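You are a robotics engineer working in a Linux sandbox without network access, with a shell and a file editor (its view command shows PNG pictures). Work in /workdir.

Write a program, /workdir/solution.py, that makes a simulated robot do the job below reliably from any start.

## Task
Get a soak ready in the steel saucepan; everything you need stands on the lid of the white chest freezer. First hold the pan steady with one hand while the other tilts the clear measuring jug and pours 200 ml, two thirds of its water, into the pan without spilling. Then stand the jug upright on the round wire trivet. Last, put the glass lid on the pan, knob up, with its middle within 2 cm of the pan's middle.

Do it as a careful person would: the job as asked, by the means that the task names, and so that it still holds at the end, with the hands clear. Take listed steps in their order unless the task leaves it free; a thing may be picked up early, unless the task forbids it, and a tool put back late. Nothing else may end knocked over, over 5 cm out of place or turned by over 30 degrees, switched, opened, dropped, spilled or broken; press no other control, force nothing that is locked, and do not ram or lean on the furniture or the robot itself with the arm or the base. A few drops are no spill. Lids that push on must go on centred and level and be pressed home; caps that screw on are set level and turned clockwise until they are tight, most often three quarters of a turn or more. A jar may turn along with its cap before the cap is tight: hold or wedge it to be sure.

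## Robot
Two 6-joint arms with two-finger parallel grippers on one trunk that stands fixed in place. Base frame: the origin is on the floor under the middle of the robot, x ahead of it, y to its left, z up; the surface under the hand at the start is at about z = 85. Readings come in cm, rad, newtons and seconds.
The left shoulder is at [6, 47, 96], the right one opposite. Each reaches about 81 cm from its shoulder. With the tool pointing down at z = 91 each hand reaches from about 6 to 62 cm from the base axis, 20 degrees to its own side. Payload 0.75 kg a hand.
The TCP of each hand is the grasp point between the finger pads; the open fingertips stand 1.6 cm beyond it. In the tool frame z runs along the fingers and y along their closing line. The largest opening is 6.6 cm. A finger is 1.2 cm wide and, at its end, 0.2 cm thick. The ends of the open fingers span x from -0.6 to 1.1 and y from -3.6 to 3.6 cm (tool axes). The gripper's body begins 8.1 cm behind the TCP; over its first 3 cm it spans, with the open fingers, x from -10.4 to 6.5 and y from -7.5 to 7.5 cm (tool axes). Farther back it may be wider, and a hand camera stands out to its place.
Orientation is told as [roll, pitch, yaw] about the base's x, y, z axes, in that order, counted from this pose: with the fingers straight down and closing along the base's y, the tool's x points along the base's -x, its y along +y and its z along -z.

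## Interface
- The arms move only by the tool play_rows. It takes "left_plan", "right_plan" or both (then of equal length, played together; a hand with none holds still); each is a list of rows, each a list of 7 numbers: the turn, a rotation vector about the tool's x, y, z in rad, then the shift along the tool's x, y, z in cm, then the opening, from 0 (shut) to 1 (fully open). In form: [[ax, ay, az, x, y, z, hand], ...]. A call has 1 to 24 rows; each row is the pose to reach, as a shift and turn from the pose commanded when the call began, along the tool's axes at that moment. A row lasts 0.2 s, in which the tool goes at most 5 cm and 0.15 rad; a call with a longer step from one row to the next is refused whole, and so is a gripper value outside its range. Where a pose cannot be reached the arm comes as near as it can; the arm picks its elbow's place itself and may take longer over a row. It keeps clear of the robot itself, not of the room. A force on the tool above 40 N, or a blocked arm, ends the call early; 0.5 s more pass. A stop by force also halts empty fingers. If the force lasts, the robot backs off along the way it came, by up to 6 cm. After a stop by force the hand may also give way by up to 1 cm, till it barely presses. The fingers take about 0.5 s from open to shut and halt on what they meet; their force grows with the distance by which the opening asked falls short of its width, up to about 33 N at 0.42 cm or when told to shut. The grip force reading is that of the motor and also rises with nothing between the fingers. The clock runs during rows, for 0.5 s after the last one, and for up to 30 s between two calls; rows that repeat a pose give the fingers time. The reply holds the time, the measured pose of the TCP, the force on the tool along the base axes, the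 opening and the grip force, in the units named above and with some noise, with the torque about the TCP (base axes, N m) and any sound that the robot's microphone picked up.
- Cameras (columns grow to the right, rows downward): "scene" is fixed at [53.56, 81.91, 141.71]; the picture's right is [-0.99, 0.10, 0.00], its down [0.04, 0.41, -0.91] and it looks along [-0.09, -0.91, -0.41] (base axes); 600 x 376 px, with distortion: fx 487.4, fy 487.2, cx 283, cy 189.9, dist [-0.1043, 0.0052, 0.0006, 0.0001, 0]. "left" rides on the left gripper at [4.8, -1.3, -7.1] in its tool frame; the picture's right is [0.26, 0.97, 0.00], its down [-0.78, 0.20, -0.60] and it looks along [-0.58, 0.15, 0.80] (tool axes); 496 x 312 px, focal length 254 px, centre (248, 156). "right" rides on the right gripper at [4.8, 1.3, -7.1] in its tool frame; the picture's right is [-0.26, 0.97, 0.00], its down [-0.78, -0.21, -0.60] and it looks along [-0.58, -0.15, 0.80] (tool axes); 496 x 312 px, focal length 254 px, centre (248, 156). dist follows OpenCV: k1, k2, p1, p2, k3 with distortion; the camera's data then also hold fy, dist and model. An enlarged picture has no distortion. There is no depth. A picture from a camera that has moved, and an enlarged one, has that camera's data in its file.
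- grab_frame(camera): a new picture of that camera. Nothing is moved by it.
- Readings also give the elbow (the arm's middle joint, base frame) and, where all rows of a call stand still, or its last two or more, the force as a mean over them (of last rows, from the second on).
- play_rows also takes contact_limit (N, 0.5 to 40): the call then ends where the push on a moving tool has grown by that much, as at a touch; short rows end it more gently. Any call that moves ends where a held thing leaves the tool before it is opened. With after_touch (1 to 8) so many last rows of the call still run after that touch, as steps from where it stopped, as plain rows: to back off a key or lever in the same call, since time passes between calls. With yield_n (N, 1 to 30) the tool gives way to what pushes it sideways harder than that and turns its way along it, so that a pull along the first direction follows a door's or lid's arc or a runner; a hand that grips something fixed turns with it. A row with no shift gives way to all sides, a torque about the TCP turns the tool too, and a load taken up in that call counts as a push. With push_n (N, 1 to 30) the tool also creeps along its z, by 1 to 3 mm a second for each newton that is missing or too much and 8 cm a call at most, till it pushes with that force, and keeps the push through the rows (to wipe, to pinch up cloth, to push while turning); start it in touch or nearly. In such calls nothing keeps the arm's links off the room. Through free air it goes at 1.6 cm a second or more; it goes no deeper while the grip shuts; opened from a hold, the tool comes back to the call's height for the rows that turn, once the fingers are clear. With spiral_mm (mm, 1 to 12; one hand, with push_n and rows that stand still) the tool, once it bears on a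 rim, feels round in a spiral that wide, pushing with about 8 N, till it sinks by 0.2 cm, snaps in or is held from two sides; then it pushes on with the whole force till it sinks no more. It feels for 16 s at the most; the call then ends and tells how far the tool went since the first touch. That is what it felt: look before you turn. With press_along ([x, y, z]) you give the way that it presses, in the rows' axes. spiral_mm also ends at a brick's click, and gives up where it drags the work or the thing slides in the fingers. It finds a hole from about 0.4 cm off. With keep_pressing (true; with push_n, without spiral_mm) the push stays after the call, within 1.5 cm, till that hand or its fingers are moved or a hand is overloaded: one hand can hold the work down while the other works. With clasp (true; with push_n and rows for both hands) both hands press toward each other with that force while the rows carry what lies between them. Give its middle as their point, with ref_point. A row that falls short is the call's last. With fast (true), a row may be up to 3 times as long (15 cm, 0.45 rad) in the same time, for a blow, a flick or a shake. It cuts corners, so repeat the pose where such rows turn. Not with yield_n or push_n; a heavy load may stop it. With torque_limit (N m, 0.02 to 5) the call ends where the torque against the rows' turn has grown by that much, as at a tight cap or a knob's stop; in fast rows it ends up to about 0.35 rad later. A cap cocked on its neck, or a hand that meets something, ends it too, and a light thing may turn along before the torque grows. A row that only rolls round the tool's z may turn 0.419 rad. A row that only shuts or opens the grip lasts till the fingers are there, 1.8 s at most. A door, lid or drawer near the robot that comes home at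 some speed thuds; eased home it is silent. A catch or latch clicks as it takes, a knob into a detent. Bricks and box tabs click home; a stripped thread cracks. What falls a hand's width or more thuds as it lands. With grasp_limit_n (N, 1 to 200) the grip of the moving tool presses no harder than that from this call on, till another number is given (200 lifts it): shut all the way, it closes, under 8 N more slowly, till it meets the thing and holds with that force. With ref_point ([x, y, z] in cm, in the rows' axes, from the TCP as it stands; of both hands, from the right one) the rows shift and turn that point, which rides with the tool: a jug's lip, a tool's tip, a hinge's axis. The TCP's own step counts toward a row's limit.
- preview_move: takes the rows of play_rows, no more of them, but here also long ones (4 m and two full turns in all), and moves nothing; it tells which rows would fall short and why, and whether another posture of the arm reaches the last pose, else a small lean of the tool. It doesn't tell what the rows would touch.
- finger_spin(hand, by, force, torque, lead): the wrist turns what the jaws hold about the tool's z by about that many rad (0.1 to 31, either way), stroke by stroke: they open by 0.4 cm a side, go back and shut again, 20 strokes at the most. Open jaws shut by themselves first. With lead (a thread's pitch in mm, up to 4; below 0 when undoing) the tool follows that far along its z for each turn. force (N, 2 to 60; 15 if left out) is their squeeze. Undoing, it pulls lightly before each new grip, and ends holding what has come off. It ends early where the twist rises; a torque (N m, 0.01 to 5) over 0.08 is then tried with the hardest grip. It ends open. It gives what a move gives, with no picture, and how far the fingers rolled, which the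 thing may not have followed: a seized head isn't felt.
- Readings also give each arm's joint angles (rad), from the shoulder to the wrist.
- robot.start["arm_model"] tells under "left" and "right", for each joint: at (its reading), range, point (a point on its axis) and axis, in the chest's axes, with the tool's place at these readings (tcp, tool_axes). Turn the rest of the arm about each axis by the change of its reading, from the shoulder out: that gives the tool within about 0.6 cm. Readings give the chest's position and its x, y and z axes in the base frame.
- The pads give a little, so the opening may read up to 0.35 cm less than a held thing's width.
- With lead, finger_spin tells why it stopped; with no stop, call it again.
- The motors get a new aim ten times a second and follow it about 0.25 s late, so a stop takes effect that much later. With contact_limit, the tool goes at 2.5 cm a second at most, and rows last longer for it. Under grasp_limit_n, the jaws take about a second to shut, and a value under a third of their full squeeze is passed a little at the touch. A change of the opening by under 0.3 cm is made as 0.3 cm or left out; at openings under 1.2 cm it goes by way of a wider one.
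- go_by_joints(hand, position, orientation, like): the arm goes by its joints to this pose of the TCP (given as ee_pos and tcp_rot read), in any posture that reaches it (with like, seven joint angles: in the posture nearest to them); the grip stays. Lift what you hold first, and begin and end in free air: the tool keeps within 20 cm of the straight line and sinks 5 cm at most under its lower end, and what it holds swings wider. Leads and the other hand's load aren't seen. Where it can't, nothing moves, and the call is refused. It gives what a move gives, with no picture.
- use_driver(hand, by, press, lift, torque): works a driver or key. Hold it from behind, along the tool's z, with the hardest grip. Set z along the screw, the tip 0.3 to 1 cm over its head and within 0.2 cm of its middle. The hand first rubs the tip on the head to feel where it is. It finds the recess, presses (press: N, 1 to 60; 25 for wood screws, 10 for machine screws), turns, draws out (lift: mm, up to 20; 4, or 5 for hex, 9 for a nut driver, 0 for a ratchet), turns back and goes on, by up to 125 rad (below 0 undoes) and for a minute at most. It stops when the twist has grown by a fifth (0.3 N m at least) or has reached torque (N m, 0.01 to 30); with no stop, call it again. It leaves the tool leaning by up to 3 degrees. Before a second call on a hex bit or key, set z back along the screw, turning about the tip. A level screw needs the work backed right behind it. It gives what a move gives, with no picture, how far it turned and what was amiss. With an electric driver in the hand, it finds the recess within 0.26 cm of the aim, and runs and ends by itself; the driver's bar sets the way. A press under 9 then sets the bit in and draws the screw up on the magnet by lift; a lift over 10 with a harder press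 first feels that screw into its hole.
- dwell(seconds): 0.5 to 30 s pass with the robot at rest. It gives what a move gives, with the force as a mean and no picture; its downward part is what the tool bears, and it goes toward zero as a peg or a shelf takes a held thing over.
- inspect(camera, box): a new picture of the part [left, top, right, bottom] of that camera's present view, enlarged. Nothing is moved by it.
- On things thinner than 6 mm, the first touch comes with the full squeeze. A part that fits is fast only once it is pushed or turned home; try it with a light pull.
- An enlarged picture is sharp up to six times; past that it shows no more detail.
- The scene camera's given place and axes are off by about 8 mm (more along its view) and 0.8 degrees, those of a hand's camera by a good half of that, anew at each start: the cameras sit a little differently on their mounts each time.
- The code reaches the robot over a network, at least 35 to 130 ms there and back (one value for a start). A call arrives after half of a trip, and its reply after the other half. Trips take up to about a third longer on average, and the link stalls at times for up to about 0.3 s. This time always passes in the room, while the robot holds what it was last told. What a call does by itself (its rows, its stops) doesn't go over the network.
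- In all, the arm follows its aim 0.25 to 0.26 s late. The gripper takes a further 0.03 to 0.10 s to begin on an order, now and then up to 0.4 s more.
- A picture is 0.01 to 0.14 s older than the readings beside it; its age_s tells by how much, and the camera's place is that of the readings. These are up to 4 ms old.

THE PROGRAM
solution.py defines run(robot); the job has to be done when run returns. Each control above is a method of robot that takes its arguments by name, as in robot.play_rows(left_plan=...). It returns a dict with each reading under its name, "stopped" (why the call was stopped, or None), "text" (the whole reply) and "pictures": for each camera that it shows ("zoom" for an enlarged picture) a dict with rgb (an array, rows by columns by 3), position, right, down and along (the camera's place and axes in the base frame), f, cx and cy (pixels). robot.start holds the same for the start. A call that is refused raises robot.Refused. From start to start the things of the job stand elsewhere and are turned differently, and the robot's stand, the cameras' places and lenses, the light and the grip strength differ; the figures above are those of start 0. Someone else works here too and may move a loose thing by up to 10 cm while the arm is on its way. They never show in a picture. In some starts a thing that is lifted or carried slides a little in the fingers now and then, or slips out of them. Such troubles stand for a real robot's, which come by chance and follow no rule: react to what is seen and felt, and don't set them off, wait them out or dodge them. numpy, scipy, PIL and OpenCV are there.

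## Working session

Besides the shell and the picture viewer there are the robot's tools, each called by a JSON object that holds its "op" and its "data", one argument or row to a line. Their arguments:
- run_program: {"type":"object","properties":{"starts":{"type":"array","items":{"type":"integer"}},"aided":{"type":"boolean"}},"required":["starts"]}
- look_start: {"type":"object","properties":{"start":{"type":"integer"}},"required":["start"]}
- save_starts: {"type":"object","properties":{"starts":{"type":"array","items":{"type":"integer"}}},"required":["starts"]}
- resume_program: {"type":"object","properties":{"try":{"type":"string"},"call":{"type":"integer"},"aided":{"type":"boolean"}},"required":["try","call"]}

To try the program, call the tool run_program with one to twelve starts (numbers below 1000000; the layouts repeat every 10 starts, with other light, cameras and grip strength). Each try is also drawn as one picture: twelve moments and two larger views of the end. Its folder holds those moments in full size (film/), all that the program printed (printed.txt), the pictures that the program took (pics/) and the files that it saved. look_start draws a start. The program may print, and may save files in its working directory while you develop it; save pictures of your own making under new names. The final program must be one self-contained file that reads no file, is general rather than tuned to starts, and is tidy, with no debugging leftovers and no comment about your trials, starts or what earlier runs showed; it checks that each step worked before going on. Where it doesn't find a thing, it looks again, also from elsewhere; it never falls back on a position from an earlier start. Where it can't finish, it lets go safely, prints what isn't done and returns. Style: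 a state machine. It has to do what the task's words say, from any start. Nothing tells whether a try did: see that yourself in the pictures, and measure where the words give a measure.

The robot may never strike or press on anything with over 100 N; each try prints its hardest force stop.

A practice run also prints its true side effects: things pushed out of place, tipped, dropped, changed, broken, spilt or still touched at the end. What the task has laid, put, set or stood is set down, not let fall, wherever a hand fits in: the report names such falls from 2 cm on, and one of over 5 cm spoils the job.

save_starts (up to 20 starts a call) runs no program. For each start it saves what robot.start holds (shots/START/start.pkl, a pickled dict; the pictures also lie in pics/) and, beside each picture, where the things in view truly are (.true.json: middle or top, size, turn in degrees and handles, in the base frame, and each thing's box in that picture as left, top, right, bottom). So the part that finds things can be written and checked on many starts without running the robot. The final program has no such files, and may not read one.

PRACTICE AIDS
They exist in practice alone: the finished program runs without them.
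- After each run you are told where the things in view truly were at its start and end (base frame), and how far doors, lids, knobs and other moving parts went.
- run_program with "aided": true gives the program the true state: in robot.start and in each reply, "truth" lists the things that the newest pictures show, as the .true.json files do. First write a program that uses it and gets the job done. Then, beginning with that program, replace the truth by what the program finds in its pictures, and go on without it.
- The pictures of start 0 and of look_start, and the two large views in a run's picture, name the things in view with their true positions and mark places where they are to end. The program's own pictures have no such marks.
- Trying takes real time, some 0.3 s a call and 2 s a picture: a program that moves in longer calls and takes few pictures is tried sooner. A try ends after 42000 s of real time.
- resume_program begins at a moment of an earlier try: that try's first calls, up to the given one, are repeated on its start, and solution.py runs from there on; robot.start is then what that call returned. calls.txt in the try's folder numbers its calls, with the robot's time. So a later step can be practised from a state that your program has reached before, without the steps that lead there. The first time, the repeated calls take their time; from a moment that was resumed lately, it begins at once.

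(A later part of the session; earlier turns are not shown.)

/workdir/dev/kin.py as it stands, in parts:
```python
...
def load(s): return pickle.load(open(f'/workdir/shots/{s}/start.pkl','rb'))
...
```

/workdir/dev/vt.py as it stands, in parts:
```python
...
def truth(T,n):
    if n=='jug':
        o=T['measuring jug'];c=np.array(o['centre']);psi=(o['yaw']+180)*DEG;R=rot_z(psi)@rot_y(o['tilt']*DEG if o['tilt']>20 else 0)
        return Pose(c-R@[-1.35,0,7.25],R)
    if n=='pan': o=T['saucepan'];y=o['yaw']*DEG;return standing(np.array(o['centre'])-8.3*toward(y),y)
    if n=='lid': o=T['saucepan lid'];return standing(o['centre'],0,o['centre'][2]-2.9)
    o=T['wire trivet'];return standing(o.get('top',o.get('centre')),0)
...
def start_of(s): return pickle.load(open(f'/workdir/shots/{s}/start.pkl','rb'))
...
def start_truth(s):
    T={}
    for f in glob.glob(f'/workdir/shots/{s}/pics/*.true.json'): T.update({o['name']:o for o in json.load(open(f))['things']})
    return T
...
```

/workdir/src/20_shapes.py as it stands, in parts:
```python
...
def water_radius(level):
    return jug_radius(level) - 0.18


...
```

```bash
cd /workdir; cat runs/006_start4/solution.py; cat runs/006_start4/printed.txt
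```

```text
import numpy as np, cv2, pickle
from scipy.spatial.transform import Rotation as Rot
np.set_printoptions(precision=2,suppress=True,linewidth=160)
DOWN=np.diag([-1.,1,-1])
def rv(v): return Rot.from_rotvec(v).as_matrix()
def vr(R): return Rot.from_matrix(R).as_rotvec()
def rpy(a): return Rot.from_euler('xyz',a).as_matrix()@DOWN
def to_rpy(R): return Rot.from_matrix(R@DOWN).as_euler('xyz')
def Rz(a): return rv([0,0,a])
def Ry(a): return rv([0,a,0])
def Rx(a): return rv([a,0,0])
D=np.pi/180
def tool(heading,dip,roll=0):
    "fingers along heading, dip below the horizontal; roll 0: camera underneath"
    return Rz(heading)@Ry(np.pi/2+dip)@Rz(roll)
LIM=np.array([[-3.054,3.054],[-1.815,1.2217],[0.035,3.106],[-3.054,3.054],[-1.8326,2.199],[-3.054,3.054]])
SH={'left':np.array([6,47,96.]),'right':np.array([6,-47,96.])}
SG={'left':np.array([-1,1,1,-1,1,-1.]),'right':np.ones(6)}
def fk(hand,q,full=False):
    q=np.asarray(q)*SG[hand]
    A=Rz(q[0])@Ry(q[1]);B=A@Ry(q[2]);R=B@Rz(q[3])@Ry(q[4])@Rz(q[5])
    e=SH[hand]+A@[5.95,0,30];w=e+B@[0,0,30.]
    if full: return w+19.97*R[:,2],R,e,w
    return w+19.97*R[:,2],R
def ik(hand,p,R):
    w=np.asarray(p)-19.97*R[:,2]-SH[hand]
    h=np.arctan2(w[1],w[0]);r=np.hypot(w[0],w[1]);d=np.linalg.norm(w)
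    L=np.hypot(5.95,30);o=np.arctan2(5.95,30)
    c=(d*d-L*L-900)/(2*L*30)
    if abs(c)>1: return []
    b=np.arccos(c);q2=np.arctan2(r,w[2])-np.arctan2(30*np.sin(b),L+30*np.cos(b))-o;q3=b+o
    M=(Rz(h)@Ry(q2+q3)).T@R
    out=[]
    for s in(1,-1):
        q=np.array([h,q2,q3,np.arctan2(s*M[1,2],s*M[0,2]),s*np.arccos(np.clip(M[2,2],-1,1)),np.arctan2(s*M[2,1],-s*M[2,0])])*SG[hand]
        if np.all(q>=LIM[:,0])and np.all(q<=LIM[:,1]): out.append(q)
    return out
def q7(q): return [float(v) for v in (q[0],q[1],0,q[2],q[3],q[4],q[5])]
def project(c,P):
    P=np.asarray(P,float)-c['position']
    z=P@np.asarray(c['along']);x=P@np.asarray(c['right'])/z;y=P@np.asarray(c['down'])/z
    if c.get('dist') is not None:
        k1,k2,p1,p2,k3=c['dist'];r2=x*x+y*y;g=1+k1*r2+k2*r2*r2+k3*r2**3
        x,y=x*g+2*p1*x*y+p2*(r2+2*x*x),y*g+p1*(r2+2*y*y)+2*p2*x*y
    return np.stack([c['cx']+c['f']*x,c['cy']+c.get('fy',c['f'])*y],-1)
class Hand:
    def __init__(s,robot,side):
        s.robot=robot;s.side=side;s.take(robot.start);s.ap,s.aR=s.p.copy(),s.R.copy();s.grip=min(1,s.gap/6.6) if s.gap>2.5 else 0
    def take(s,r):
        s.r=r;s.p=np.array(r[s.side+'_ee_pos']);s.R=rpy(r[s.side+'_tcp_rot']);s.gap=r[s.side+'_finger_gap']
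        s.q=np.array(r[s.side+'_joint angles'])[[0,1,3,4,5,6]];s.F=np.array(r[s.side+'_ft_force'])
    def play(s,poses,grip=None,**kw):
        if grip is not None: s.grip=grip
        for i in range(0,len(poses),24):
            ch=poses[i:i+24]
            rows=[[*map(float,vr(s.aR.T@R)),*map(float,s.aR.T@(p-s.ap)),float(s.grip)] for p,R in ch]
            r=s.robot.play_rows(**{s.side+'_plan':rows},**kw);s.take(r)
            if r['stopped']:
                print('STOP',r['stopped']);s.ap,s.aR=s.p.copy(),s.R.copy();return False
            s.ap,s.aR=ch[-1][0].copy(),ch[-1][1].copy()
        return True
    def line(s,p,R,v=2.0,w=.1,hold=0,**kw):
        d=vr(s.aR.T@R);n=int(max(1,np.ceil(np.linalg.norm(p-s.ap)/v),np.ceil(np.linalg.norm(d)/w)))
        return s.play([(s.ap+(p-s.ap)*t,s.aR@rv(d*t)) for t in list(np.arange(1,n+1)/n)+[1]*hold],**kw)
    def goto(s,p,R,tol=.15,n=4,**kw):
        p=np.array(p,float)
        for k in range(n):
            if k and np.linalg.norm(p-s.p)<tol and np.linalg.norm(vr(R@s.R.T))<tol*4*D: break
            if not s.line(s.ap+p-s.p,R@s.R.T@s.aR,**kw): return False
        return True
    def jump(s,p,R,like=None):
        p=np.array(p,float);q=min(ik(s.side,p,R),key=lambda q:np.abs(q-(s.q if like is None else like)).sum())
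        s.take(s.robot.go_by_joints(hand=s.side,position=p.tolist(),orientation=to_rpy(R).tolist(),like=q7(q)));s.ap,s.aR=p,R
    def fingers(s,g,n=4,**kw): return s.play([(s.ap,s.aR)]*n,grip=g,**kw)
def zoom(robot,P,h):
    c=robot.start['pictures'].get('scene') or SCENE[0]
    u=project(c,P);s=h*c['f']/np.linalg.norm(P-c['position'])
    return robot.inspect(camera='scene',box=[int(max(0,u[0]-1.6*s)),int(max(0,u[1]-s)),int(min(600,u[0]+1.6*s)),int(min(376,u[1]+s))])
def tr(r,n): return [o for o in r['truth'] if o['name']==n][0]
def dirv(a): return np.array([np.cos(a),np.sin(a),0])
def true_jug(o):
    c=np.array(o['centre']);h=np.array(o['handles'][0])-c;t=o['tilt']*D
    # handle point is (-8.05,0,0.75) from the box middle, in the jug frame
    psi=np.arctan2(-h[1],-h[0]);e=np.arctan2(h[2],np.hypot(h[0],h[1]))-np.arctan2(.75,8.05)
    if t>50*D: psi=(o['yaw']+180)*D;e=t
    R=Rz(psi)@Ry(e);return c-R@[-1.35,0,7.25],R
def run(robot):
    import time
    t0=time.time()
    key=round(float(robot.start['pictures']['scene']['position'][0]))
    # (rows to tilt, final tilt, rows held, lip behind the pan's middle)
    V={54:(5,73,8,3.),49:(15,73,3,3.),36:(8,73,6,-4.),41:(3,76,3,4.)}[key];print('variant',V)
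    Rr=Hand(robot,'right');L=Hand(robot,'left');log=[]
    j=tr(robot.start,'measuring jug');pan=np.array(tr(robot.start,'saucepan')['centre'])+[8.3,0,0];pan[2]=85
    y=j['yaw']*D;J=np.array(j['centre'])-1.35*dirv(y);J[2]=85
    LIP=np.array([7.3,0,14.5]);psi=118*D
    def rep(t,pic,h=13):
        t1=time.time()-t0
        r=zoom(robot,pic,h);log.append((t,Rr.r,r));o=tr(r,'measuring jug');p,R=true_jug(o)
        print(t,int(t1),int(time.time()-t0),Rr.r['clock'],'q',Rr.q,'gap',Rr.gap,'tilt',o['tilt'],'yaw',o['yaw'],'base',p,'lip',p+R@LIP-pan)
        return p,R
    W=pan-8*dirv(psi)+[0,0,14]
    rep('start',J+[0,0,6],10)
    RL=tool(0,70*D);g=pan+[-20,0,8.6]
    L.jump(g-10*RL[:,2],RL);L.fingers(.8);L.goto(g,RL);L.fingers(0,6,grasp_limit_n=15)
    pan=np.array(tr(L.r,'saucepan')['centre'])+[8.3,0,0];pan[2]=85
    rep('bg',W,15)
    dl=20*D
    G=np.array([-9.4,0,9.0]);RG=tool(-np.pi/2,dl)   # in the jug frame
    Rj=Rz(y+np.pi);p=J+Rj@G;R=Rj@RG
    Rr.jump(p-9*R[:,2]+[0,0,10],R);Rr.fingers(.7);
    for d in(12,8,5):
        Rr.goto(p-d*R[:,2]-.9*R[:,1],R);log.append(('pre',Rr.r,robot.grab_frame(camera='right')))
    Rr.goto(p+.6*R[:,2]-1.1*R[:,1],R,v=1);rep('in',J+[0,0,8])
    Rr.fingers(0,6);rep('shut',J+[0,0,8])
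    Rr.goto(Rr.p+[0,0,4],R,v=.7);pj,Rj=rep('lift',J+[0,0,12])
    log.append(('lift',Rr.r,robot.grab_frame(camera='right')))
    st={}
    def calib(pj,Rj): st['G']=Rj.T@(Rr.p-pj);st['RG']=Rj.T@Rr.R
    calib(pj,Rj)
    def pose(th,back,z,ps=psi):
        Rj=Rz(ps)@Ry(th*D);lip=pan-back*dirv(psi)+[0,0,z];return lip+Rj@(st['G']-LIP),Rj@st['RG']
    n,top,hold,b=V
    zf=lambda th:np.interp(th,[48,52,58,62,66,70,76],[14.5,13.4,12.2,11.7,11.3,11.0,11.0])+(max(0,3-b)*max(0,1/np.tan(th*D)-.1))
    for th,bb,z,ps in((0,14,20,95*D),(25,10,18,105*D),(45,4,16,psi)):
        Rr.goto(*pose(th,bb,z,ps),v=1,w=.05,n=1)
    Rr.goto(*pose(48,b,zf(48)+.5),v=1,w=.03,n=2);calib(*rep(48,W,15))
    Rr.goto(*pose(50,b,zf(50)),v=.5,w=.02,n=2);calib(*rep(50,W,15))
    dp=Rr.ap-Rr.p;dR=Rr.aR@Rr.R.T
    def rows(ths): return [(lambda P:(P[0]+dp,dR@P[1]))(pose(t,b,zf(t))) for t in ths]
    ths=list(np.linspace(50,top,n+1)[1:])+[top]*hold
    if top==76: ths=[57,64,70,76]+[76]*hold
    Rr.play(rows(ths));rep('top',W,15)
    Rr.play(rows([top-7,top-14,top-21,48]));rep('back',W,15)
    for th,bb,z,ps in((25,10,18,105*D),(0,14,20,95*D)):
        Rr.goto(*pose(th,bb,z,ps),v=2,w=.09,n=1)
    p,R=rep('up',pan-21*dirv(psi)+[0,0,11],10);calib(p,R)
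    tv=np.array(tr(robot.start,'wire trivet')['top'])
    Rj=Rz(85*D)
    Rr.goto(tv+[0,0,3]+Rj@st['G'],Rj@st['RG']);calib(*rep('over',tv+[0,0,9],10))
    Rr.goto(tv+[0,0,-.2]+Rj@st['G'],Rj@st['RG'],v=.5,n=2);rep('down',tv+[0,0,6],10)
    Rr.fingers(.45,5);Rr.line(Rr.ap-8*Rr.aR[:,2],Rr.aR,v=1);rep('free',tv+[0,0,6],10);rep('free',tv+[0,0,2],5)
    L.fingers(.8);L.goto(L.p+[0,0,12],RL,n=1)
    rep('pan',pan+[0,0,5],15)
    pickle.dump(log,open('log.pkl','wb'))
variant (3, 76, 3, 4.0)
start 0 0 0.0 q [1.05 0.33 0.82 0.   2.01 1.05] gap 6.6 tilt 0 yaw -99.0 base [35.33 -7.62 84.94] lip [-10.38 -12.54  14.39]
bg 15 16 0.0 q [1.05 0.33 0.82 0.   2.01 1.05] gap 6.6 tilt 0 yaw -99.0 base [35.33 -7.62 84.94] lip [-10.38 -12.84  14.39]
in 55 55 21.9 q [ 1.27  0.27  2.16 -1.44  1.22  2.38] gap 4.6 tilt 0 yaw -99.0 base [35.33 -7.62 84.94] lip [-10.38 -12.84  14.39]
shut 74 75 24.1 q [ 1.27  0.27  2.16 -1.45  1.22  2.4 ] gap 0.64 tilt 0 yaw -100.0 base [35.16 -9.03 85.06] lip [-10.49 -14.45  14.6 ]
lift 88 89 28.1 q [ 1.27  0.18  2.12 -1.39  1.24  2.25] gap 0.59 tilt 7 yaw -100.0 base [34.88 -9.93 87.84] lip [-10.65 -13.58  16.37]
48 130 131 40.0 q [ 0.87  0.53  1.22 -1.37  0.6   0.75] gap 0.59 tilt 48 yaw -61.0 base [56.26 -4.97 95.41] lip [ 1.65 -3.83 14.81]
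50 144 148 41.2 q [ 0.89  0.55  1.19 -1.38  0.65  0.74] gap 0.59 tilt 50 yaw -62.0 base [56.19 -4.78 95.26] lip [ 1.74 -3.39 14.13]
top 241 248 43.2 q [ 1.01  0.69  0.95 -1.49  0.87  0.34] gap 0.59 tilt 75 yaw -62.0 base [56.32 -4.87 99.42] lip [ 1.86 -3.34 11.12]
back 329 336 44.6 q [ 0.88  0.59  1.18 -1.38  0.65  0.74] gap 0.57 tilt 49 yaw -61.0 base [56.57 -4.46 93.47] lip [ 2.04 -3.21 12.66]
up 467 471 48.2 q [ 0.74  0.37  1.72 -1.68  0.61  2.08] gap 0.57 tilt 1 yaw -87.0 base [54.53 -7.5  91.06] lip [  7.18 -12.81  20.61]
over 575 578 51.1 q [ 0.64  0.56  1.46 -1.56  0.64  1.94] gap 0.45 tilt 4 yaw -97.0 base [ 62.76 -10.1   89.04] lip [ 16.68 -15.27  18.5 ]
down 672 676 53.9 q [ 0.62  0.61  1.48 -1.71  0.59  2.1 ] gap 0.44 tilt 3 yaw -95.0 base [63.24 -9.63 86.8 ] lip [ 16.82 -15.31  16.52]
free 842 845 58.7 q [ 0.72  0.42  1.75 -1.72  0.67  2.18] gap 2.94 tilt 0 yaw -93.0 base [63.38 -9.59 86.44] lip [ 16.84 -14.73  15.9 ]
free 845 849 58.7 q [ 0.72  0.42  1.75 -1.72  0.67  2.18] gap 2.94 tilt 0 yaw -93.0 base [63.38 -9.59 86.44] lip [ 16.84 -14.73  15.9 ]
pan 958 963 58.7 q [ 0.72  0.42  1.75 -1.72  0.67  2.18] gap 2.94 tilt 0 yaw -93.0 base [63.38 -9.59 86.44] lip [ 16.84 -14.73  15.9 ]
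```

```bash
cd /workdir; sed -n '/^class Hand/,$p' solution.py | tail -n +30; cat runs/007_start9/printed.txt; for s in 0 1 2; do diff runs/006_start$s/solution.py runs/006_start4/solution.py; done; cat dev/show.py dev/mont.py
```

```text
def zoom(robot,P,h):
    c=robot.start['pictures'].get('scene') or SCENE[0]
    u=project(c,P);s=h*c['f']/np.linalg.norm(P-c['position'])
    return robot.inspect(camera='scene',box=[int(max(0,u[0]-1.6*s)),int(max(0,u[1]-s)),int(min(600,u[0]+1.6*s)),int(min(376,u[1]+s))])
def tr(r,n): return [o for o in r['truth'] if o['name']==n][0]
def dirv(a): return np.array([np.cos(a),np.sin(a),0])
def true_jug(o):
    c=np.array(o['centre']);h=np.array(o['handles'][0])-c;t=o['tilt']*D
    # handle point is (-8.05,0,0.75) from the box middle, in the jug frame
    psi=np.arctan2(-h[1],-h[0]);e=np.arctan2(h[2],np.hypot(h[0],h[1]))-np.arctan2(.75,8.05)
    if t>50*D: psi=(o['yaw']+180)*D;e=t
    R=Rz(psi)@Ry(e);return c-R@[-1.35,0,7.25],R
def wrap(a): return (a+np.pi)%(2*np.pi)-np.pi
CAM={'left':(np.array([4.8,-1.3,-7.1]),np.array([-.58,.15,.8])),'right':(np.array([4.8,1.3,-7.1]),np.array([-.58,-.15,.8]))}
def run(robot):
    Rr=Hand(robot,'right');L=Hand(robot,'left');log=[];T={o['name']:o for o in robot.start['truth']};out=[]
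    def note(r):
        T.update({o['name']:o for o in r['truth']});return r
    def pic(t,h): r=note(robot.grab_frame(camera=h.side));log.append((t,h.r,r,dict(T)))
    def zm(t,p,s): r=note(zoom(robot,np.array(p,float),s));log.append((t,Rr.r,r,dict(T)))
    def jug(): o=T['measuring jug'];y=o['yaw']*D;J=np.array(o['centre'])-1.35*dirv(y);J[2]=85;return J,y
    def panp(): o=T['saucepan'];y=o['yaw']*D;J=np.array(o['centre'])-8.3*dirv(y);J[2]=85;return J,y
    def lid(): J=np.array(T['saucepan lid']['centre']);J[2]=85;return J
    def az(h,p): d=p-SH[h.side];return np.arctan2(d[1],d[0])
    def over(h,P,dist,heading,dip):
        R=tool(heading,dip);d=R@np.array([-np.sin(24*D),0,np.cos(24*D)]);p=P-dist*d-R@CAM[h.side][0]
        h.jump(p,R)
    try:
        zm('table',[52,0,88],24);J,y=jug();P,py=panp()
        zm('zjug',J+[0,0,7],11);zm('zpan',P+[-5,0,5],14);zm('zlid',lid()+[0,0,3],8);zm('ztrivet',np.array(T['wire trivet'].get('top',T['wire trivet'].get('centre'))),9)
        over(L,P+[-8,0,8],36,-35*D,85*D);pic('toppan',L)
        over(Rr,J+[0,0,8],27,az(Rr,J),90*D);pic('topjug',Rr)
        # turn the jug by its wall
        J,y=jug();y1=az(Rr,J)-135*D;turn=wrap(y1-y)
        if abs(turn)>35*D:
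            best=None
            for phi in np.array([60,90,120,-60,-90,-120])*D:
                for s in(1,-1):
                    G=5.65*dirv(phi)+[0,0,12.8];RG=Rz(phi)@Ry(4*D)@Rz(s*np.pi/2)@DOWN
                    qs=[ik('right',J+Rz(y+np.pi+turn*t)@G+[0,0,dz],Rz(y+np.pi+turn*t)@RG) for t,dz in[(0,7)]+[(t,2) for t in np.linspace(0,1,9)]]
                    if all(qs):
                        qs=np.array([q[0] for q in qs])
                        if np.abs(np.diff(qs,axis=0)).max()<1:
                            m=min((qs-LIM[:,0]).min(),(LIM[:,1]-qs).min())
                            if best is None or m>best[0]: best=(m,G,RG,phi)
            m,G,RG,phi=best;Rj=Rz(y+np.pi)
            Rr.jump(J+Rj@G+[0,0,7],Rj@RG);Rr.fingers(.7);pic('prepinch',Rr)
            Rr.goto(J+Rj@G,Rj@RG,v=1);pic('prepinch',Rr);Rr.fingers(0,6);g0=Rr.gap
            Rr.goto(J+Rj@G+[0,0,2],Rj@RG,v=.7,n=2);pic('pinched',Rr);zm('zpinched',J+[0,0,9],12);o=T['measuring jug'];out.append(('pinch',int(phi/D),g0,Rr.gap,o['tilt'],o['foot_top_z']))
            dp=Rr.ap-Rr.p;n=int(abs(turn)/.1)+1
            Rr.play([(J+Rz(turn*t)@Rj@G+[0,0,2]+dp,Rz(turn*t)@Rj@RG) for t in np.arange(1,n+1)/n])
            Rj=Rz(turn)@Rj;Rr.goto(J+Rj@G+[0,0,-.3],Rj@RG,v=.5,n=2);Rr.fingers(.6,5);Rr.line(Rr.ap+[0,0,7],Rr.aR);pic('unpinched',Rr)
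            J2,y=jug();out.append(('turned',J2-J,int(wrap(y-y1)/D),T['measuring jug']['tilt']));J=J2
        # handle views
        G=np.array([-9.4,0,10.0]);RG=tool(-np.pi/2,20*D);Rj=Rz(y+np.pi);p=J+Rj@G;R=Rj@RG
        Rr.jump(p-14*R[:,2]+[0,0,8],R);Rr.fingers(.7)
        for d in(14,7):
            Rr.goto(p-d*R[:,2]-.5*R[:,1],R,n=2);pic('pre',Rr)
        Rr.goto(p-14*R[:,2]+[0,0,8],R,n=1)
        # pan
        P,py=panp();RL=tool(py+np.pi,60*D);g=P+21.5*dirv(py)+[0,0,8.8]
        L.jump(g-13*RL[:,2],RL);L.fingers(1);pic('prepan',L);P,py=panp();g=P+21.5*dirv(py)+[0,0,8.8]
        L.goto(g-6*RL[:,2],RL,n=2);pic('prepan',L);L.goto(g,RL,n=2);pic('prepan',L);L.fingers(0,6,grasp_limit_n=15);pic('heldpan',L);out.append(('pan',L.gap))
        L.fingers(1,grasp_limit_n=200);L.goto(g+[0,0,14],RL,n=1)
        # lid
        K=lid()+[0,0,5.4];h=az(L,K);dip=max(d for d in range(20,46) if np.linalg.norm(K-19.97*tool(h,d*D)[:,2]-SH['left'])<58.3 or d==20)
        R=tool(h,dip*D);over(L,K-[0,0,3],36,h,70*D);pic('toplid',L)
        L.jump(K-14*R[:,2]+[0,0,4],R);pic('prelid',L);K=lid()+[0,0,5.4]
        L.goto(K-6*R[:,2],R,n=2);pic('prelid',L);L.goto(K,R,v=1,n=3);pic('prelid',L);zm('zlidin',K,9);L.fingers(0,6);g0=L.gap
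        L.goto(K+[0,0,3]-1*dirv(h),R,v=.7,n=2);pic('heldlid',L);o=T['saucepan lid'];out.append(('lid',dip,g0,L.gap,o['tilt'],np.array(o['handles'][0])-L.p))
        P,py=panp();h2=az(L,P);R2=tool(h2,dip*D);K2=P+[0,0,14.3]
        L.goto(K+[0,0,13]-3*dirv(h),R,n=1);L.goto(K2+[0,0,4],R2,n=2);pic('overpan',L);zm('zoverpan',P+[0,0,10],11)
        o=T['saucepan lid'];e=np.array(o['handles'][0])-L.p;out.append(('over',L.gap,o['tilt'],e,L.q))
        K2[:2]-=e[:2];L.goto(K2+[0,0,2],R2,n=2);zs=[]
        for k in range(4): L.line(L.ap-[0,0,1.2],L.aR,v=.4);zs.append((round(L.p[2],2),L.F[2]))
        out.append(zs);L.fingers(1,5);L.line(L.ap-8*L.aR[:,2]+[0,0,3],L.aR);zm('zdone',P+[0,0,10],11)
        over(L,P+[0,0,10],30,h2,85*D);pic('done',L);o=T['saucepan lid'];out.append(('end',np.array(o['centre'])-panp()[0],o['tilt']))
    finally:
        for o in out: print(*o)
        pickle.dump(log,open('log.pkl','wb'))
pinch -119 0.29 0.29 2 [86.5, 101.6]
turned [0.24 1.5  0.  ] 0 0
pan 2.24
lid 45 0.0 0.0 0 [-3.71  6.49 -3.14]
over 0.0 0 [ 17.99  17.48 -14.25] [ 0.77  0.25  1.5   0.    0.59 -0.01]
(np.float64(100.74), np.float64(6.5)) (np.float64(99.46), np.float64(6.8)) (np.float64(98.16), np.float64(5.6)) (np.float64(96.96), np.float64(6.2))
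end [17.8  17.46  2.9 ] 0
import sys,pickle,numpy as np,cv2
def get(run,tag,k=0):
    L=pickle.load(open(f'/workdir/runs/{run}/log.pkl','rb'))
    e=[x for x in L if x[0]==tag][k]
    return list(e[2]['pictures'].values())[0],e[1],e[2]
def mont(ims,cols,f='/tmp/m.png',scale=1):
    h=max(i.shape[0] for i in ims);w=max(i.shape[1] for i in ims)
    W=np.zeros((h*((len(ims)+cols-1)//cols),w*cols,3),np.uint8)
    for k,i in enumerate(ims): W[h*(k//cols):h*(k//cols)+i.shape[0],w*(k%cols):w*(k%cols)+i.shape[1]]=i if i.ndim==3 else i[...,None]
    if scale!=1: W=cv2.resize(W,None,fx=scale,fy=scale,interpolation=cv2.INTER_AREA if scale<1 else cv2.INTER_CUBIC)
    cv2.imwrite(f,W[...,::-1])
import sys
from PIL import Image
cols=int(sys.argv[1]);fs=sys.argv[2:]
ims=[Image.open(f).convert('RGB') for f in fs]
w=max(i.width for i in ims);h=max(i.height for i in ims)
W=Image.new('RGB',(w*cols,h*((len(ims)+cols-1)//cols)))
for k,i in enumerate(ims): W.paste(i,(w*(k%cols),h*(k//cols)))
W.save('/tmp/m.png')
```

View /workdir/start0/pics/000_scene.png

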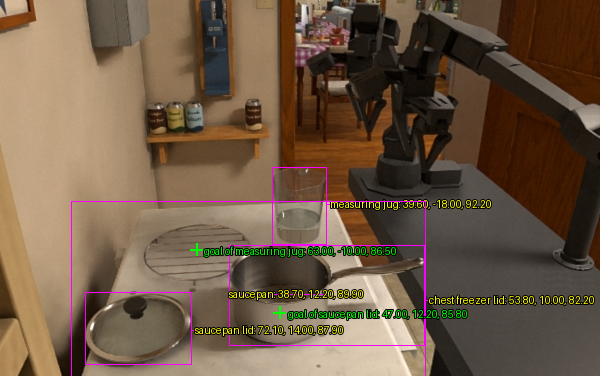

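```bash
cd /workdir; for s in 0 1 2; do echo == $s; cut -c1-200 runs/006_start$s/printed.txt; done; cat runs/006_start4/calls.txt | head -80; ls runs/006_start4 runs/006_start4/film
```

```text
== 0
variant (5, 73, 8, 3.0)
start 0 0 0.0 q [1.06 0.43 0.66 0.   2.07 1.05] gap 6.6 tilt 0 yaw -107.0 base [ 39.99 -16.75  84.94] lip [ -4.81 -21.9   14.4 ]
bg 17 18 0.0 q [1.06 0.43 0.66 0.   2.07 1.05] gap 6.6 tilt 0 yaw -107.0 base [ 39.99 -16.75  84.94] lip [ -4.81 -21.6   14.4 ]
in 60 61 23.2 q [ 1.08  0.17  2.33 -1.51  1.18  2.45] gap 4.6 tilt 0 yaw -107.0 base [ 40.02 -16.68  85.06] lip [ -4.81 -21.69  14.6 ]
shut 96 100 25.4 q [ 1.08  0.17  2.33 -1.51  1.18  2.46] gap 0.44 tilt 0 yaw -114.0 base [ 40.47 -18.53  85.06] lip [ -3.55 -23.86  14.6 ]
lift 117 118 29.6 q [ 1.09  0.05  2.29 -1.44  1.2   2.29] gap 0.39 tilt 4 yaw -113.0 base [ 39.97 -18.93  88.49] lip [ -3.91 -23.36  17.56]
48 187 193 42.5 q [ 0.87  0.52  1.22 -1.26  0.57  0.56] gap 0.39 tilt 48 yaw -61.0 base [55.78 -5.63 94.82] lip [ 0.78 -4.09 14.17]
50 260 264 45.1 q [ 0.91  0.58  1.1  -1.22  0.68  0.49] gap 0.39 tilt 51 yaw -63.0 base [55.77 -4.76 95.29] lip [ 1.57 -2.53 13.74]
top 424 434 48.5 q [ 1.01  0.72  0.88 -1.33  0.86  0.19] gap 0.39 tilt 72 yaw -61.0 base [55.94 -4.47 98.18] lip [ 1.16 -2.33 10.71]
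back 512 520 50.0 q [ 0.89  0.6   1.11 -1.21  0.64  0.52] gap 0.39 tilt 49 yaw -62.0 base [56.35 -4.52 93.64] lip [ 1.83 -2.69 12.95]
up 650 657 53.9 q [ 0.71  0.34  1.73 -1.7   0.51  1.99] gap 0.39 tilt 4 yaw -88.0 base [55.05 -8.31 91.96] lip [  7.78 -13.    21.5 ]
over 736 743 56.3 q [ 0.62  0.54  1.48 -1.59  0.54  1.89] gap 0.39 tilt 5 yaw -95.0 base [ 63.01 -10.1   89.44] lip [ 16.66 -14.64  18.89]
down 847 854 59.5 q [ 0.62  0.59  1.51 -1.74  0.55  2.08] gap 0.39 tilt 4 yaw -96.0 base [63.36 -9.74 86.79] lip [ 17.04 -14.82  16.51]
free 991 997 63.7 q [ 0.72  0.4   1.78 -1.75  0.65  2.15] gap 2.99 tilt 0 yaw -91.0 base [63.53 -9.69 86.44] lip [ 16.71 -14.21  15.9 ]
free 997 1004 63.7 q [ 0.72  0.4   1.78 -1.75  0.65  2.15] gap 2.99 tilt 0 yaw -91.0 base [63.53 -9.69 86.44] lip [ 16.71 -14.21  15.9 ]
pan 1133 1137 63.7 q [ 0.72  0.4   1.78 -1.75  0.65  2.15] gap 2.99 tilt 0 yaw -91.0 base [63.53 -9.69 86.44] lip [ 16.71 -14.21  15.9 ]
== 1
variant (15, 73, 3, 3.0)
start 0 0 0.0 q [1.06 0.43 0.66 0.   2.07 1.05] gap 6.59 tilt 0 yaw -82.0 base [34.41 -7.51 84.94] lip [-13.69 -12.51  14.4 ]
bg 16 17 0.0 q [1.06 0.43 0.66 0.   2.07 1.05] gap 6.59 tilt 0 yaw -82.0 base [34.41 -7.51 84.94] lip [-20.09  -9.41  14.4 ]
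in 39 39 23.7 q [ 1.15  0.17  2.32 -1.81  0.96  2.47] gap 4.58 tilt 0 yaw -77.0 base [35.01 -7.03 84.94] lip [-20.06  -9.02  14.39]
shut 45 45 25.7 q [ 1.15  0.18  2.32 -1.81  0.96  2.48] gap 0.99 tilt 0 yaw -77.0 base [34.99 -7.04 85.06] lip [-20.04  -9.21  14.6 ]
lift 59 60 30.1 q [ 1.15  0.06  2.28 -1.7   0.94  2.28] gap 0.99 tilt 3 yaw -73.0 base [34.52 -8.01 86.89] lip [-21.32  -9.47  15.95]
48 126 129 43.5 q [ 0.82  0.6   1.11 -1.54  0.68  0.86] gap 0.96 tilt 50 yaw -71.0 base [62.45 -8.13 96.61] lip [ 3.84 -2.41 15.32]
50 216 219 46.9 q [ 0.78  0.56  1.26 -1.73  0.48  1.04] gap 0.96 tilt 50 yaw -62.0 base [62.43 -7.05 94.09] lip [ 1.83 -2.2  12.88]
top 390 394 51.1 q [ 0.89  0.56  1.13 -1.68  0.61  0.57] gap 0.93 tilt 72 yaw -66.0 base [ 61.23  -7.62 101.78] lip [ 1.31 -2.16 14.31]
back 461 466 52.5 q [ 0.77  0.52  1.28 -1.7   0.44  1.02] gap 0.93 tilt 49 yaw -60.0 base [61.73 -6.8  95.35] lip [ 0.56 -2.4  14.62]
up 524 525 56.2 q [ 0.64  0.4   1.71 -1.97  0.62  2.27] gap 0.96 tilt 7 yaw -83.0 base [59.95 -9.91 90.84] lip [  5.71 -11.75  20.29]
over 531 532 58.2 q [ 0.69  0.52  1.57 -1.74  0.83  2.15] gap 0.96 tilt 7 yaw -95.0 base [ 62.84 -10.01  89.66] lip [ 10.16 -12.04  19.2 ]
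down 540 541 61.2 q [ 0.68  0.58  1.58 -1.83  0.84  2.28] gap 0.93 tilt 7 yaw -95.0 base [63.36 -9.53 87.  ] lip [ 10.63 -11.92  16.72]
free 589 591 65.1 q [ 0.82  0.44  1.8  -1.78  0.95  2.31] gap 2.94 tilt 0 yaw -91.0 base [64.23 -9.7  86.44] lip [ 11.02 -11.5   15.89]
free 591 592 65.1 q [ 0.82  0.44  1.8  -1.78  0.95  2.31] gap 2.94 tilt 0 yaw -91.0 base [64.23 -9.7  86.44] lip [ 11.02 -11.5   15.89]
pan 598 599 65.1 q [ 0.82  0.44  1.8  -1.78  0.95  2.31] gap 2.94 tilt 0 yaw -91.0 base [64.23 -9.7  86.44] lip [ 11.02 -11.5   15.89]
== 2
variant (8, 73, 6, -4.0)
start 0 0 0.0 q [1.06 0.47 0.58 0.   2.1  1.06] gap 6.6 tilt 0 yaw -99.0 base [ 37.13 -11.32  84.94] lip [ -8.58 -11.24  14.39]
bg 18 19 0.0 q [1.06 0.47 0.58 0.   2.1  1.06] gap 6.6 tilt 0 yaw -99.0 base [ 37.13 -11.32  84.94] lip [ -8.58 -11.54  14.39]
in 63 64 26.7 q [ 1.19  0.2   2.27 -1.52  1.16  2.43] gap 4.61 tilt 0 yaw -98.0 base [ 37.09 -11.31  84.94] lip [ -8.81 -11.51  14.4 ]
shut 100 104 28.9 q [ 1.19  0.2   2.27 -1.52  1.15  2.43] gap 0.53 tilt 0 yaw -103.0 base [ 37.53 -13.25  85.06] lip [ -7.76 -13.74  14.6 ]
lift 123 125 33.0 q [ 1.19  0.1   2.23 -1.46  1.18  2.27] gap 0.53 tilt 3 yaw -103.0 base [ 37.2  -13.58  88.49] lip [ -8.07 -13.16  17.55]
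48 175 176 47.1 q [ 0.96  0.47  1.13 -1.17  0.72  0.45] gap 0.53 tilt 48 yaw -59.0 base [ 52.13  -2.96 100.1 ] lip [-3.09  2.81 19.53]
50 213 217 49.5 q [ 0.99  0.54  1.01 -1.19  0.83  0.41] gap 0.53 tilt 51 yaw -63.0 base [ 52.57  -2.96 100.59] lip [-1.63  3.67 19.04]
top 382 394 53.1 q [ 1.08  0.69  0.91 -1.41  0.95  0.25] gap 0.53 tilt 72 yaw -61.0 base [52.64 -2.97 99.68] lip [-2.14  3.57 12.21]
back 496 509 55.0 q [ 0.97  0.55  1.04 -1.16  0.79  0.44] gap 0.53 tilt 49 yaw -60.0 base [52.72 -2.21 98.63] lip [-2.42  3.65 17.96]
up 685 693 59.6 q [ 0.64  0.26  1.85 -1.77  0.5   2.07] gap 0.53 tilt 3 yaw -88.0 base [ 54.73 -12.71  91.88] lip [  7.38 -13.2   21.51]
over 792 799 62.3 q [ 0.56  0.47  1.59 -1.63  0.55  1.92] gap 0.53 tilt 4 yaw -96.0 base [ 63.13 -15.1   89.44] lip [ 16.87 -15.25  18.9 ]
down 922 929 65.5 q [ 0.56  0.52  1.62 -1.79  0.54  2.11] gap 0.51 tilt 3 yaw -95.0 base [ 63.12 -14.9   86.76] lip [ 16.74 -15.23  16.31]
free 1105 1112 70.2 q [ 0.65  0.33  1.88 -1.76  0.63  2.15] gap 3.01 tilt 0 yaw -94.0 base [ 63.5  -14.79  86.44] lip [ 17.04 -14.94  15.9 ]
free 1112 1120 70.2 q [ 0.65  0.33  1.88 -1.76  0.63  2.15] gap 3.01 tilt 0 yaw -94.0 base [ 63.5  -14.79  86.44] lip [ 17.04 -14.94  15.9 ]
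pan 1253 1261 70.2 q [ 0.65  0.33  1.88 -1.76  0.63  2.15] gap 3.01 tilt 0 yaw -94.0 base [ 63.5  -14.79  86.44] lip [ 17.04 -14.94  15.9 ]
1 0.1 s inspect
2 1.4 s go_by_joints
3 3.0 s play_rows
4 4.5 s play_rows
5 5.3 s play_rows
6 8.2 s play_rows
7 8.3 s inspect
8 10.4 s go_by_joints
9 11.9 s play_rows
10 13.5 s play_rows
11 14.3 s play_rows
12 14.3 s grab_frame
13 15.3 s play_rows
14 16.0 s play_rows
15 16.8 s play_rows
16 17.6 s play_rows
17 17.6 s grab_frame
18 18.6 s play_rows
19 19.3 s play_rows
20 19.4 s grab_frame
21 21.1 s play_rows
22 21.9 s play_rows
23 21.9 s inspect
24 24.1 s play_rows
25 24.2 s inspect
26 26.1 s play_rows
27 27.3 s play_rows
28 28.1 s play_rows
29 28.3 s inspect
30 28.3 s grab_frame
31 33.3 s play_rows
32 36.0 s play_rows
33 38.8 s play_rows
34 40.0 s play_rows
35 40.0 s inspect
36 41.2 s play_rows
37 41.2 s inspect
38 43.2 s play_rows
39 43.3 s inspect
40 44.6 s play_rows
41 44.7 s inspect
42 46.5 s play_rows
43 48.2 s play_rows
44 48.3 s inspect
45 49.6 s play_rows
46 50.4 s play_rows
47 51.1 s play_rows
48 51.2 s inspect
49 53.0 s play_rows
50 53.9 s play_rows
51 54.0 s inspect
52 56.6 s play_rows
53 58.7 s play_rows
54 58.8 s inspect
55 58.9 s inspect
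56 60.4 s play_rows
57 62.2 s play_rows
58 62.2 s inspect
runs/006_start4:
calls.txt
film
film.png
log.pkl
pics
printed.txt
solution.py

runs/006_start4/film:
00_0s.png
01_5s.png
02_10s.png
03_16s.png
04_21s.png
05_27s.png
06_39s.png
07_45s.png
08_50s.png
09_57s.png
10_62s.png
11_62s.png
```

```bash
cd /workdir; python3 - <<'E'
import sys;sys.path.insert(0,'dev')
from vt import *
S=start_of(0)
print(S['text'][:3000])
print(S.keys())
for s in range(20):
    T=start_truth(s);S=start_of(s)
    j=truth(T,'jug') if 'measuring jug' in T else None
    p=truth(T,'pan');l=truth(T,'lid') if 'saucepan lid' in T else None;t=truth(T,'trivet')
    print(s,'cam',np.array(S['pictures']['scene']['position']),'jug',j.p[:2],int(T['measuring jug']['yaw']),'pan',p.p[:2],int(T['saucepan']['yaw']),'lid',l.p[:2] if l else None,'triv',t.p[:2],'L',np.array(S['left_ee_pos']),'R',np.array(S['right_ee_pos']))
E
```

```text
clock: 0.0
left_ee_pos: [25.73, 13.54, 114.98]
left_tcp_rot: [0.009, 0.004, 0.0]
left_ft_force: [-0.3, 0.1, -0.1]
left_ft_torque: [-0.01, 0.0, 0.01]
left_finger_gap: 6.6
left_finger_force: 0.1
left_joint angles: [1.038, 0.169, 0.0, 1.049, 0.0, 1.934, 1.037]
left_elbow: [11.61, 37.6, 124.6]
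right_ee_pos: [27.72, -8.64, 114.89]
right_tcp_rot: [-0.011, 0.007, 0.002]
right_ft_force: [1.5, 1.2, 1.7]
right_ft_torque: [-0.03, 0.02, 0.0]
right_finger_gap: 6.6
right_finger_force: 0.0
right_joint angles: [1.056, 0.426, 0.0, 0.66, 0.002, 2.068, 1.054]
right_elbow: [14.81, -31.5, 120.9]
chest position: [-0.01, -0.0, 96.01]
chest axes: [[1.0, -0.0004, 0.0], [0.0004, 1.0, 0.0], [0.0, 0.0, 1.0]]
dict_keys(['stopped', 'text', 'clock', 'left_ee_pos', 'left_tcp_rot', 'left_ft_force', 'left_ft_torque', 'left_finger_gap', 'left_finger_force', 'left_joint angles', 'left_elbow', 'right_ee_pos', 'right_tcp_rot', 'right_ft_force', 'right_ft_torque', 'right_finger_gap', 'right_finger_force', 'right_joint angles', 'right_elbow', 'chest position', 'chest axes', 'pictures', 'arm_model'])
0 cam [ 53.56  81.91 141.71] jug [ 39.99 -16.71] -107 pan [47.  12.2] 180 lid [72.1 14. ] triv [ 63. -10.] L [ 25.73  13.54 114.98] R [ 27.72  -8.64 114.89]
1 cam [ 48.82 -85.21 127.73] jug [34.41 -7.46] -82 pan [47.  12.3] -180 lid [70.8 18.1] triv [ 63. -10.] L [ 29.82  19.18 117.22] R [ 27.7   -8.62 114.91]
2 cam [ 35.89 -85.35 135.07] jug [ 37.11 -11.27] -99 pan [47.   7.2] 180 lid [71.9 20.4] triv [ 63. -15.] L [ 26.91  10.84 114.9 ] R [ 27.9   -7.95 114.86]
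3 cam [ 51.59 116.79 144.6 ] jug [ 40.55 -20.21] 158 pan [47.   7.2] 180 lid [68.2 14.4] triv [ 63. -15.] L [ 27.38   9.53 114.89] R [ 26.78 -11.21 114.93]
4 cam [ 41.3  -82.96 131.4 ] jug [35.31 -7.57] -99 pan [47.  12.2] 180 lid [67.9 15.4] triv [ 63. -10.] L [ 29.07  20.29 115.02] R [ 27.08 -10.22 114.9 ]
5 cam [ 34.43 -76.38 138.72] jug [42.85 -9.45] 92 pan [47.  12.2] 180 lid [72.1 22.9] triv [ 63. -10.] L [ 26.34  12.19 114.91] R [ 27.57  -9.09 114.91]
6 cam [ 42.25 -89.71 138.88] jug [ 37.97 -19.4 ] -106 pan [47.   2.2] 180 lid [70.4 11.5] triv [ 63. -20.] L [ 28.16   7.34 114.89] R [ 25.52 -13.83 114.96]
7 cam [ 44.46  94.77 127.03] jug [ 40.57 -15.46] -67 pan [47.  12.3] -180 lid [70.  26.1] triv [ 63. -10.] L [ 29.61  19.56 114.98] R [ 30.07 -47.05 115.8 ]
8 cam [ 43.94  97.11 131.16] jug [ 38.72 -13.28] 168 pan [47.  12.2] 180 lid [69. 27.] triv [ 63. -10.] L [ 29.07  20.32 115.01] R [ 28.22  -6.83 114.86]
9 cam [ 64.93 -82.95 135.15] jug [ 40.73 -11.55] -156 pan [47.   7.2] 180 lid [69.4 17.8] triv [ 63. -15.] L [ 26.08  12.78 114.97] R [ 26.84 -11.03 114.93]
10 cam [ 25.99  80.75 136.85] jug [ 39.99 -16.71] -107 pan [47.  12.2] 180 lid [72.1 14. ] triv [ 63. -10.] L [ 26.73  11.5  114.92] R [ 27.75  -8.47 114.89]
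11 cam [ 32.53 -83.57 130.27] jug [34.41 -7.46] -82 pan [47.  12.3] -180 lid [70.8 18.1] triv [ 63. -10.] L [ 25.57  13.74 114.96] R [ 27.26  -9.87 114.89]
12 cam [ 49.54  93.53 128.83] jug [ 37.11 -11.27] -99 pan [47.   7.2] 180 lid [71.9 20.4] triv [ 63. -15.] L [ 30.9   17.35 114.9 ] R [ 27.73  -8.52 114.85]
13 cam [ 45.84  82.83 136.17] jug [ 40.55 -20.11] 158 pan [47.   7.3] -180 lid [68.2 14.4] triv [ 63. -15.] L [ 27.49   9.25 114.89] R [ 27.71  -8.72 114.94]
14 cam [  57.88 -100.05  140.67] jug [35.31 -7.47] -99 pan [47.  12.3] -180 lid [67.9 15.4] triv [ 63. -10.] L [ 30.8   17.52 114.99] R [ 30.05 -47.03 115.79]
15 cam [ 44.07  86.39 135.29] jug [42.85 -9.35] 92 pan [47.  12.3] -180 lid [72.1 22.9] triv [ 63. -10.] L [ 26.37  12.07 114.89] R [ 30.07 -47.01 115.81]
16 cam [ 54.3  -90.09 137.66] jug [ 37.97 -19.4 ] -106 pan [47.   2.2] 180 lid [70.4 11.5] triv [ 63. -20.] L [ 27.78   8.67 114.89] R [ 30.2  -18.53 115.01]
17 cam [ 16.71  87.5  140.59] jug [ 40.57 -15.46] -67 pan [47.  12.3] -180 lid [70.  26.1] triv [ 63. -10.] L [ 25.62  13.61 114.95] R [ 27.75  -8.54 114.89]
18 cam [ 14.64 -98.2  124.89] jug [ 38.72 -13.28] 168 pan [47.  12.3] -180 lid [69. 27.] triv [ 63. -10.] L [ 29.    20.39 115.06] R [ 30.05 -47.01 115.8 ]
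19 cam [ 56.65  89.25 130.14] jug [ 40.73 -11.55] -156 pan [47.   7.2] 180 lid [69.4 17.8] triv [ 63. -15.] L [ 27.39   9.76 114.92] R [ 27.46  -9.45 114.94]
```

```bash
cd /workdir; cat > dev/weir.py <<'E'
import sys;sys.path.insert(0,'/workdir/dev')
from vt import *
zs=np.arange(.35,14.45,.05)+.025
def held(th,h,zc=13.0):
    # water surface h above the crest (wall point at height zc on the spout side), tilt th
    th=th*DEG;r=water_radius(zs);top=-water_radius(zc)*np.sin(th)+zc*np.cos(th)+h
    x0=np.clip((zs*np.cos(th)-top)/np.sin(th)/r,-1,1) # wet where x>x0*r
    return np.sum(r*r*(np.arccos(x0)-x0*np.sqrt(1-x0*x0)))*.05
if __name__=='__main__':
    for th in (50,55,58,60,62,65,68,70,72,74,75,76,77,78,80):
        print(th,[int(held(th,h)) for h in (0,.3,.6,.9,1.2)],[int(held(th,h,14.45)) for h in (0,.3,.6,.9,1.2)])
E
python3 dev/weir.py
```

```text
50 [487, 527, 569, 611, 653] [604, 646, 688, 729, 770]
55 [388, 429, 472, 516, 562] [494, 539, 584, 629, 673]
58 [332, 371, 413, 457, 502] [425, 469, 514, 560, 606]
60 [296, 334, 375, 418, 462] [380, 423, 468, 514, 560]
62 [261, 298, 338, 380, 424] [337, 379, 423, 468, 513]
65 [213, 248, 286, 326, 369] [275, 315, 357, 401, 445]
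68 [168, 201, 237, 276, 316] [218, 256, 296, 337, 380]
70 [140, 172, 206, 244, 283] [183, 219, 257, 297, 339]
72 [115, 144, 178, 214, 252] [150, 184, 220, 259, 299]
74 [91, 119, 150, 185, 222] [119, 151, 185, 222, 261]
75 [80, 107, 137, 171, 208] [104, 135, 169, 205, 243]
76 [69, 95, 125, 158, 194] [90, 120, 153, 188, 225]
77 [59, 84, 113, 145, 180] [77, 105, 137, 171, 208]
78 [49, 73, 101, 133, 167] [65, 92, 122, 155, 191]
80 [32, 53, 80, 109, 142] [42, 66, 94, 125, 159]
```

```bash
cd /workdir; cat > /tmp/w.py <<'E'
import sys;sys.path.insert(0,'/workdir/dev')
from weir import *
from scipy.optimize import brentq
hs=np.linspace(-3,4,71)
def sim(ts,th,V,k,zc,n=2):
    t=0;dt=.04;cur=th[0]
    while t<ts[-1]+.6:
        a=np.interp(t-.25,ts,th)
        h=np.interp(V,[held(a,x,zc) for x in hs[25:60:2]],hs[25:60:2])
        V-=k*max(h,0)**n*dt;t+=dt
    return V
def prof(ramp,dur,top,back=.85): return [0,ramp,dur+.15,dur+.15+back],[50,top,top,48]
D=[(prof(1.2,3.3,72),141),(prof(3.0,4.1,72),147),(prof(1.7,3.4,72),145),(prof(.9,2.0,75),123)]
for zc in (12.5,13,13.4,13.8):
  for k in (80,110,150,200):
    print(zc,k,[int(sim(*p,300,k,zc))-v for p,v in D],[int(sim([0,1,2.2,3],[50,t,t,48],300,k,zc)) for t in (75,76,77,78,79)])
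E
python3 /tmp/w.py; grep -h "np.float64" runs/007*/printed.txt | sed 's/np.float64//g'; grep -h -E "^(lid|over|end|pan|pinch|turned)" runs/007*/printed.txt
python3 - <<'E'
import pickle
L=pickle.load(open('/workdir/runs/007_start3/log.pkl','rb'))
for e in L[:8]: print(e[0],e[2].keys())
print(L[6][2]['text'][:600]); print(L[6][2]['pictures']['right'].keys())
E
```

```text
12.5 80 [3, 9, 4, 9] [133, 122, 111, 100, 90]
12.5 110 [-7, -3, -7, -6] [118, 107, 96, 85, 75]
12.5 150 [-15, -13, -16, -18] [106, 95, 84, 74, 64]
12.5 200 [-21, -20, -22, -26] [97, 87, 76, 66, 56]
13 80 [17, 24, 18, 20] [144, 132, 120, 108, 97]
13 110 [6, 11, 6, 5] [129, 117, 105, 93, 82]
13 150 [-2, 1, -3, -7] [117, 104, 92, 81, 70]
13 200 [-8, -6, -9, -16] [107, 95, 84, 73, 62]
13.4 80 [28, 35, 29, 28] [153, 140, 127, 115, 102]
13.4 110 [17, 23, 17, 13] [137, 124, 112, 99, 87]
13.4 150 [9, 13, 8, 1] [125, 112, 99, 87, 75]
13.4 200 [2, 5, 1, -8] [116, 103, 90, 78, 67]
13.8 80 [39, 47, 40, 37] [161, 148, 134, 121, 108]
13.8 110 [28, 34, 29, 22] [146, 132, 119, 105, 92]
13.8 150 [20, 24, 19, 10] [134, 120, 106, 93, 80]
13.8 200 [13, 16, 12, 0] [124, 110, 97, 84, 71]
((100.72), (8.1)) ((99.47), (6.5)) ((98.24), (6.6)) ((97.11), (7.8))
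((100.9), (-1.2)) ((100.59), (1.0)) ((100.13), (3.7)) ((99.3), (5.0))
((100.63), (4.2)) ((99.34), (3.9)) ((99.01), (8.0)) ((98.96), (14.4))
((100.76), (4.2)) ((99.51), (4.6)) ((98.99), (8.4)) ((98.96), (15.7))
((100.93), (4.7)) ((99.75), (4.3)) ((99.18), (7.9)) ((99.0), (13.2))
((100.1), (4.8)) ((99.15), (6.5)) ((98.9), (9.8)) ((98.81), (16.5))
((100.25), (4.6)) ((99.27), (6.3)) ((99.1), (11.2)) ((99.05), (19.0))
((100.74), (6.5)) ((99.46), (6.8)) ((98.16), (5.6)) ((96.96), (6.2))
pan 2.24
lid 45 0.0 0.0 0 [-4.67  3.95 -3.1 ]
over 0.0 0 [ 19.49  17.35 -14.29] [ 0.77  0.24  1.51 -0.    0.58  0.  ]
end [19.31 17.39  2.9 ] 0
pan 2.1
lid 38 3.99 3.99 1 [-0.06  0.24 -0.01]
over 3.96 0 [ 0.01  0.16 -0.2 ] [ 0.52  0.87  0.91  0.01  0.59 -0.02]
pan 0.0
lid 45 3.79 3.78 1 [ 0.03  0.7  -0.14]
over 3.78 3 [ 0.06  0.54 -0.11] [ 0.58  0.3   1.43 -0.    0.61  0.  ]
pinch -119 0.4 0.37 0 [86.9, 101.6]
turned [0.21 0.62 0.  ] 6 0
pan 0.0
lid 45 3.76 3.76 2 [ 0.09  0.52 -0.1 ]
over 3.76 3 [ 0.16  0.49 -0.13] [ 0.59  0.3   1.43  0.01  0.61 -0.01]
pinch -119 0.28 0.28 0 [86.6, 101.2]
turned [0.34 0.15 0.  ] 3 0
pan 0.0
lid 45 3.77 3.77 1 [ 0.2   0.41 -0.11]
over 3.75 3 [ 0.13  0.32 -0.25] [ 0.74  0.43  1.25  0.    0.67 -0.  ]
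pinch -119 0.25 0.25 1 [86.7, 101.4]
turned [-0.06 -0.52  0.  ] 8 0
pan 2.09
lid 45 3.82 3.8 1 [0.19 0.84 0.09]
over 3.8 3 [ 0.21  0.6  -0.06] [ 0.7   0.13  1.67 -0.01  0.54  0.  ]
end [ 0.11 -0.11 11.5 ] 0
pinch -119 0.33 0.31 2 [86.6, 101.6]
turned [-0.09  0.82  0.  ] 6 0
pan 2.13
lid 45 3.76 3.74 1 [ 0.02  0.58 -0.26]
over 3.74 3 [ 0.08  0.45 -0.31] [ 0.7   0.15  1.66  0.01  0.55 -0.02]
end [ 0.11 -0.01 11.5 ] 0
pinch -119 0.29 0.29 2 [86.5, 101.6]
turned [0.24 1.5  0.  ] 0 0
pan 2.24
lid 45 0.0 0.0 0 [-3.71  6.49 -3.14]
over 0.0 0 [ 17.99  17.48 -14.25] [ 0.77  0.25  1.5   0.    0.59 -0.01]
end [17.8  17.46  2.9 ] 0
table dict_keys(['stopped', 'text', '2.03 times; it has an f, cx and cy of its own', 'truth', 'pictures'])
zjug dict_keys(['stopped', 'text', '5.16 times; it has an f, cx and cy of its own', 'truth', 'pictures'])
zpan dict_keys(['stopped', 'text', '3.34 times; it has an f, cx and cy of its own', 'truth', 'pictures'])
zlid dict_keys(['stopped', 'text', '5.54 times; it has an f, cx and cy of its own', 'truth', 'pictures'])
ztrivet dict_keys(['stopped', 'text', '6.06 times; it has an f, cx and cy of its own', 'truth', 'pictures'])
toppan dict_keys(['stopped', 'text', 'taken', 'truth', 'pictures'])
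topjug dict_keys(['stopped', 'text', 'taken', 'truth', 'pictures'])
prepinch dict_keys(['stopped', 'text', 'taken', 'truth', 'pictures'])
taken
dict_keys(['position', 'right', 'down', 'along', 'f', 'cx', 'cy', 'age_s', 'rgb'])
```

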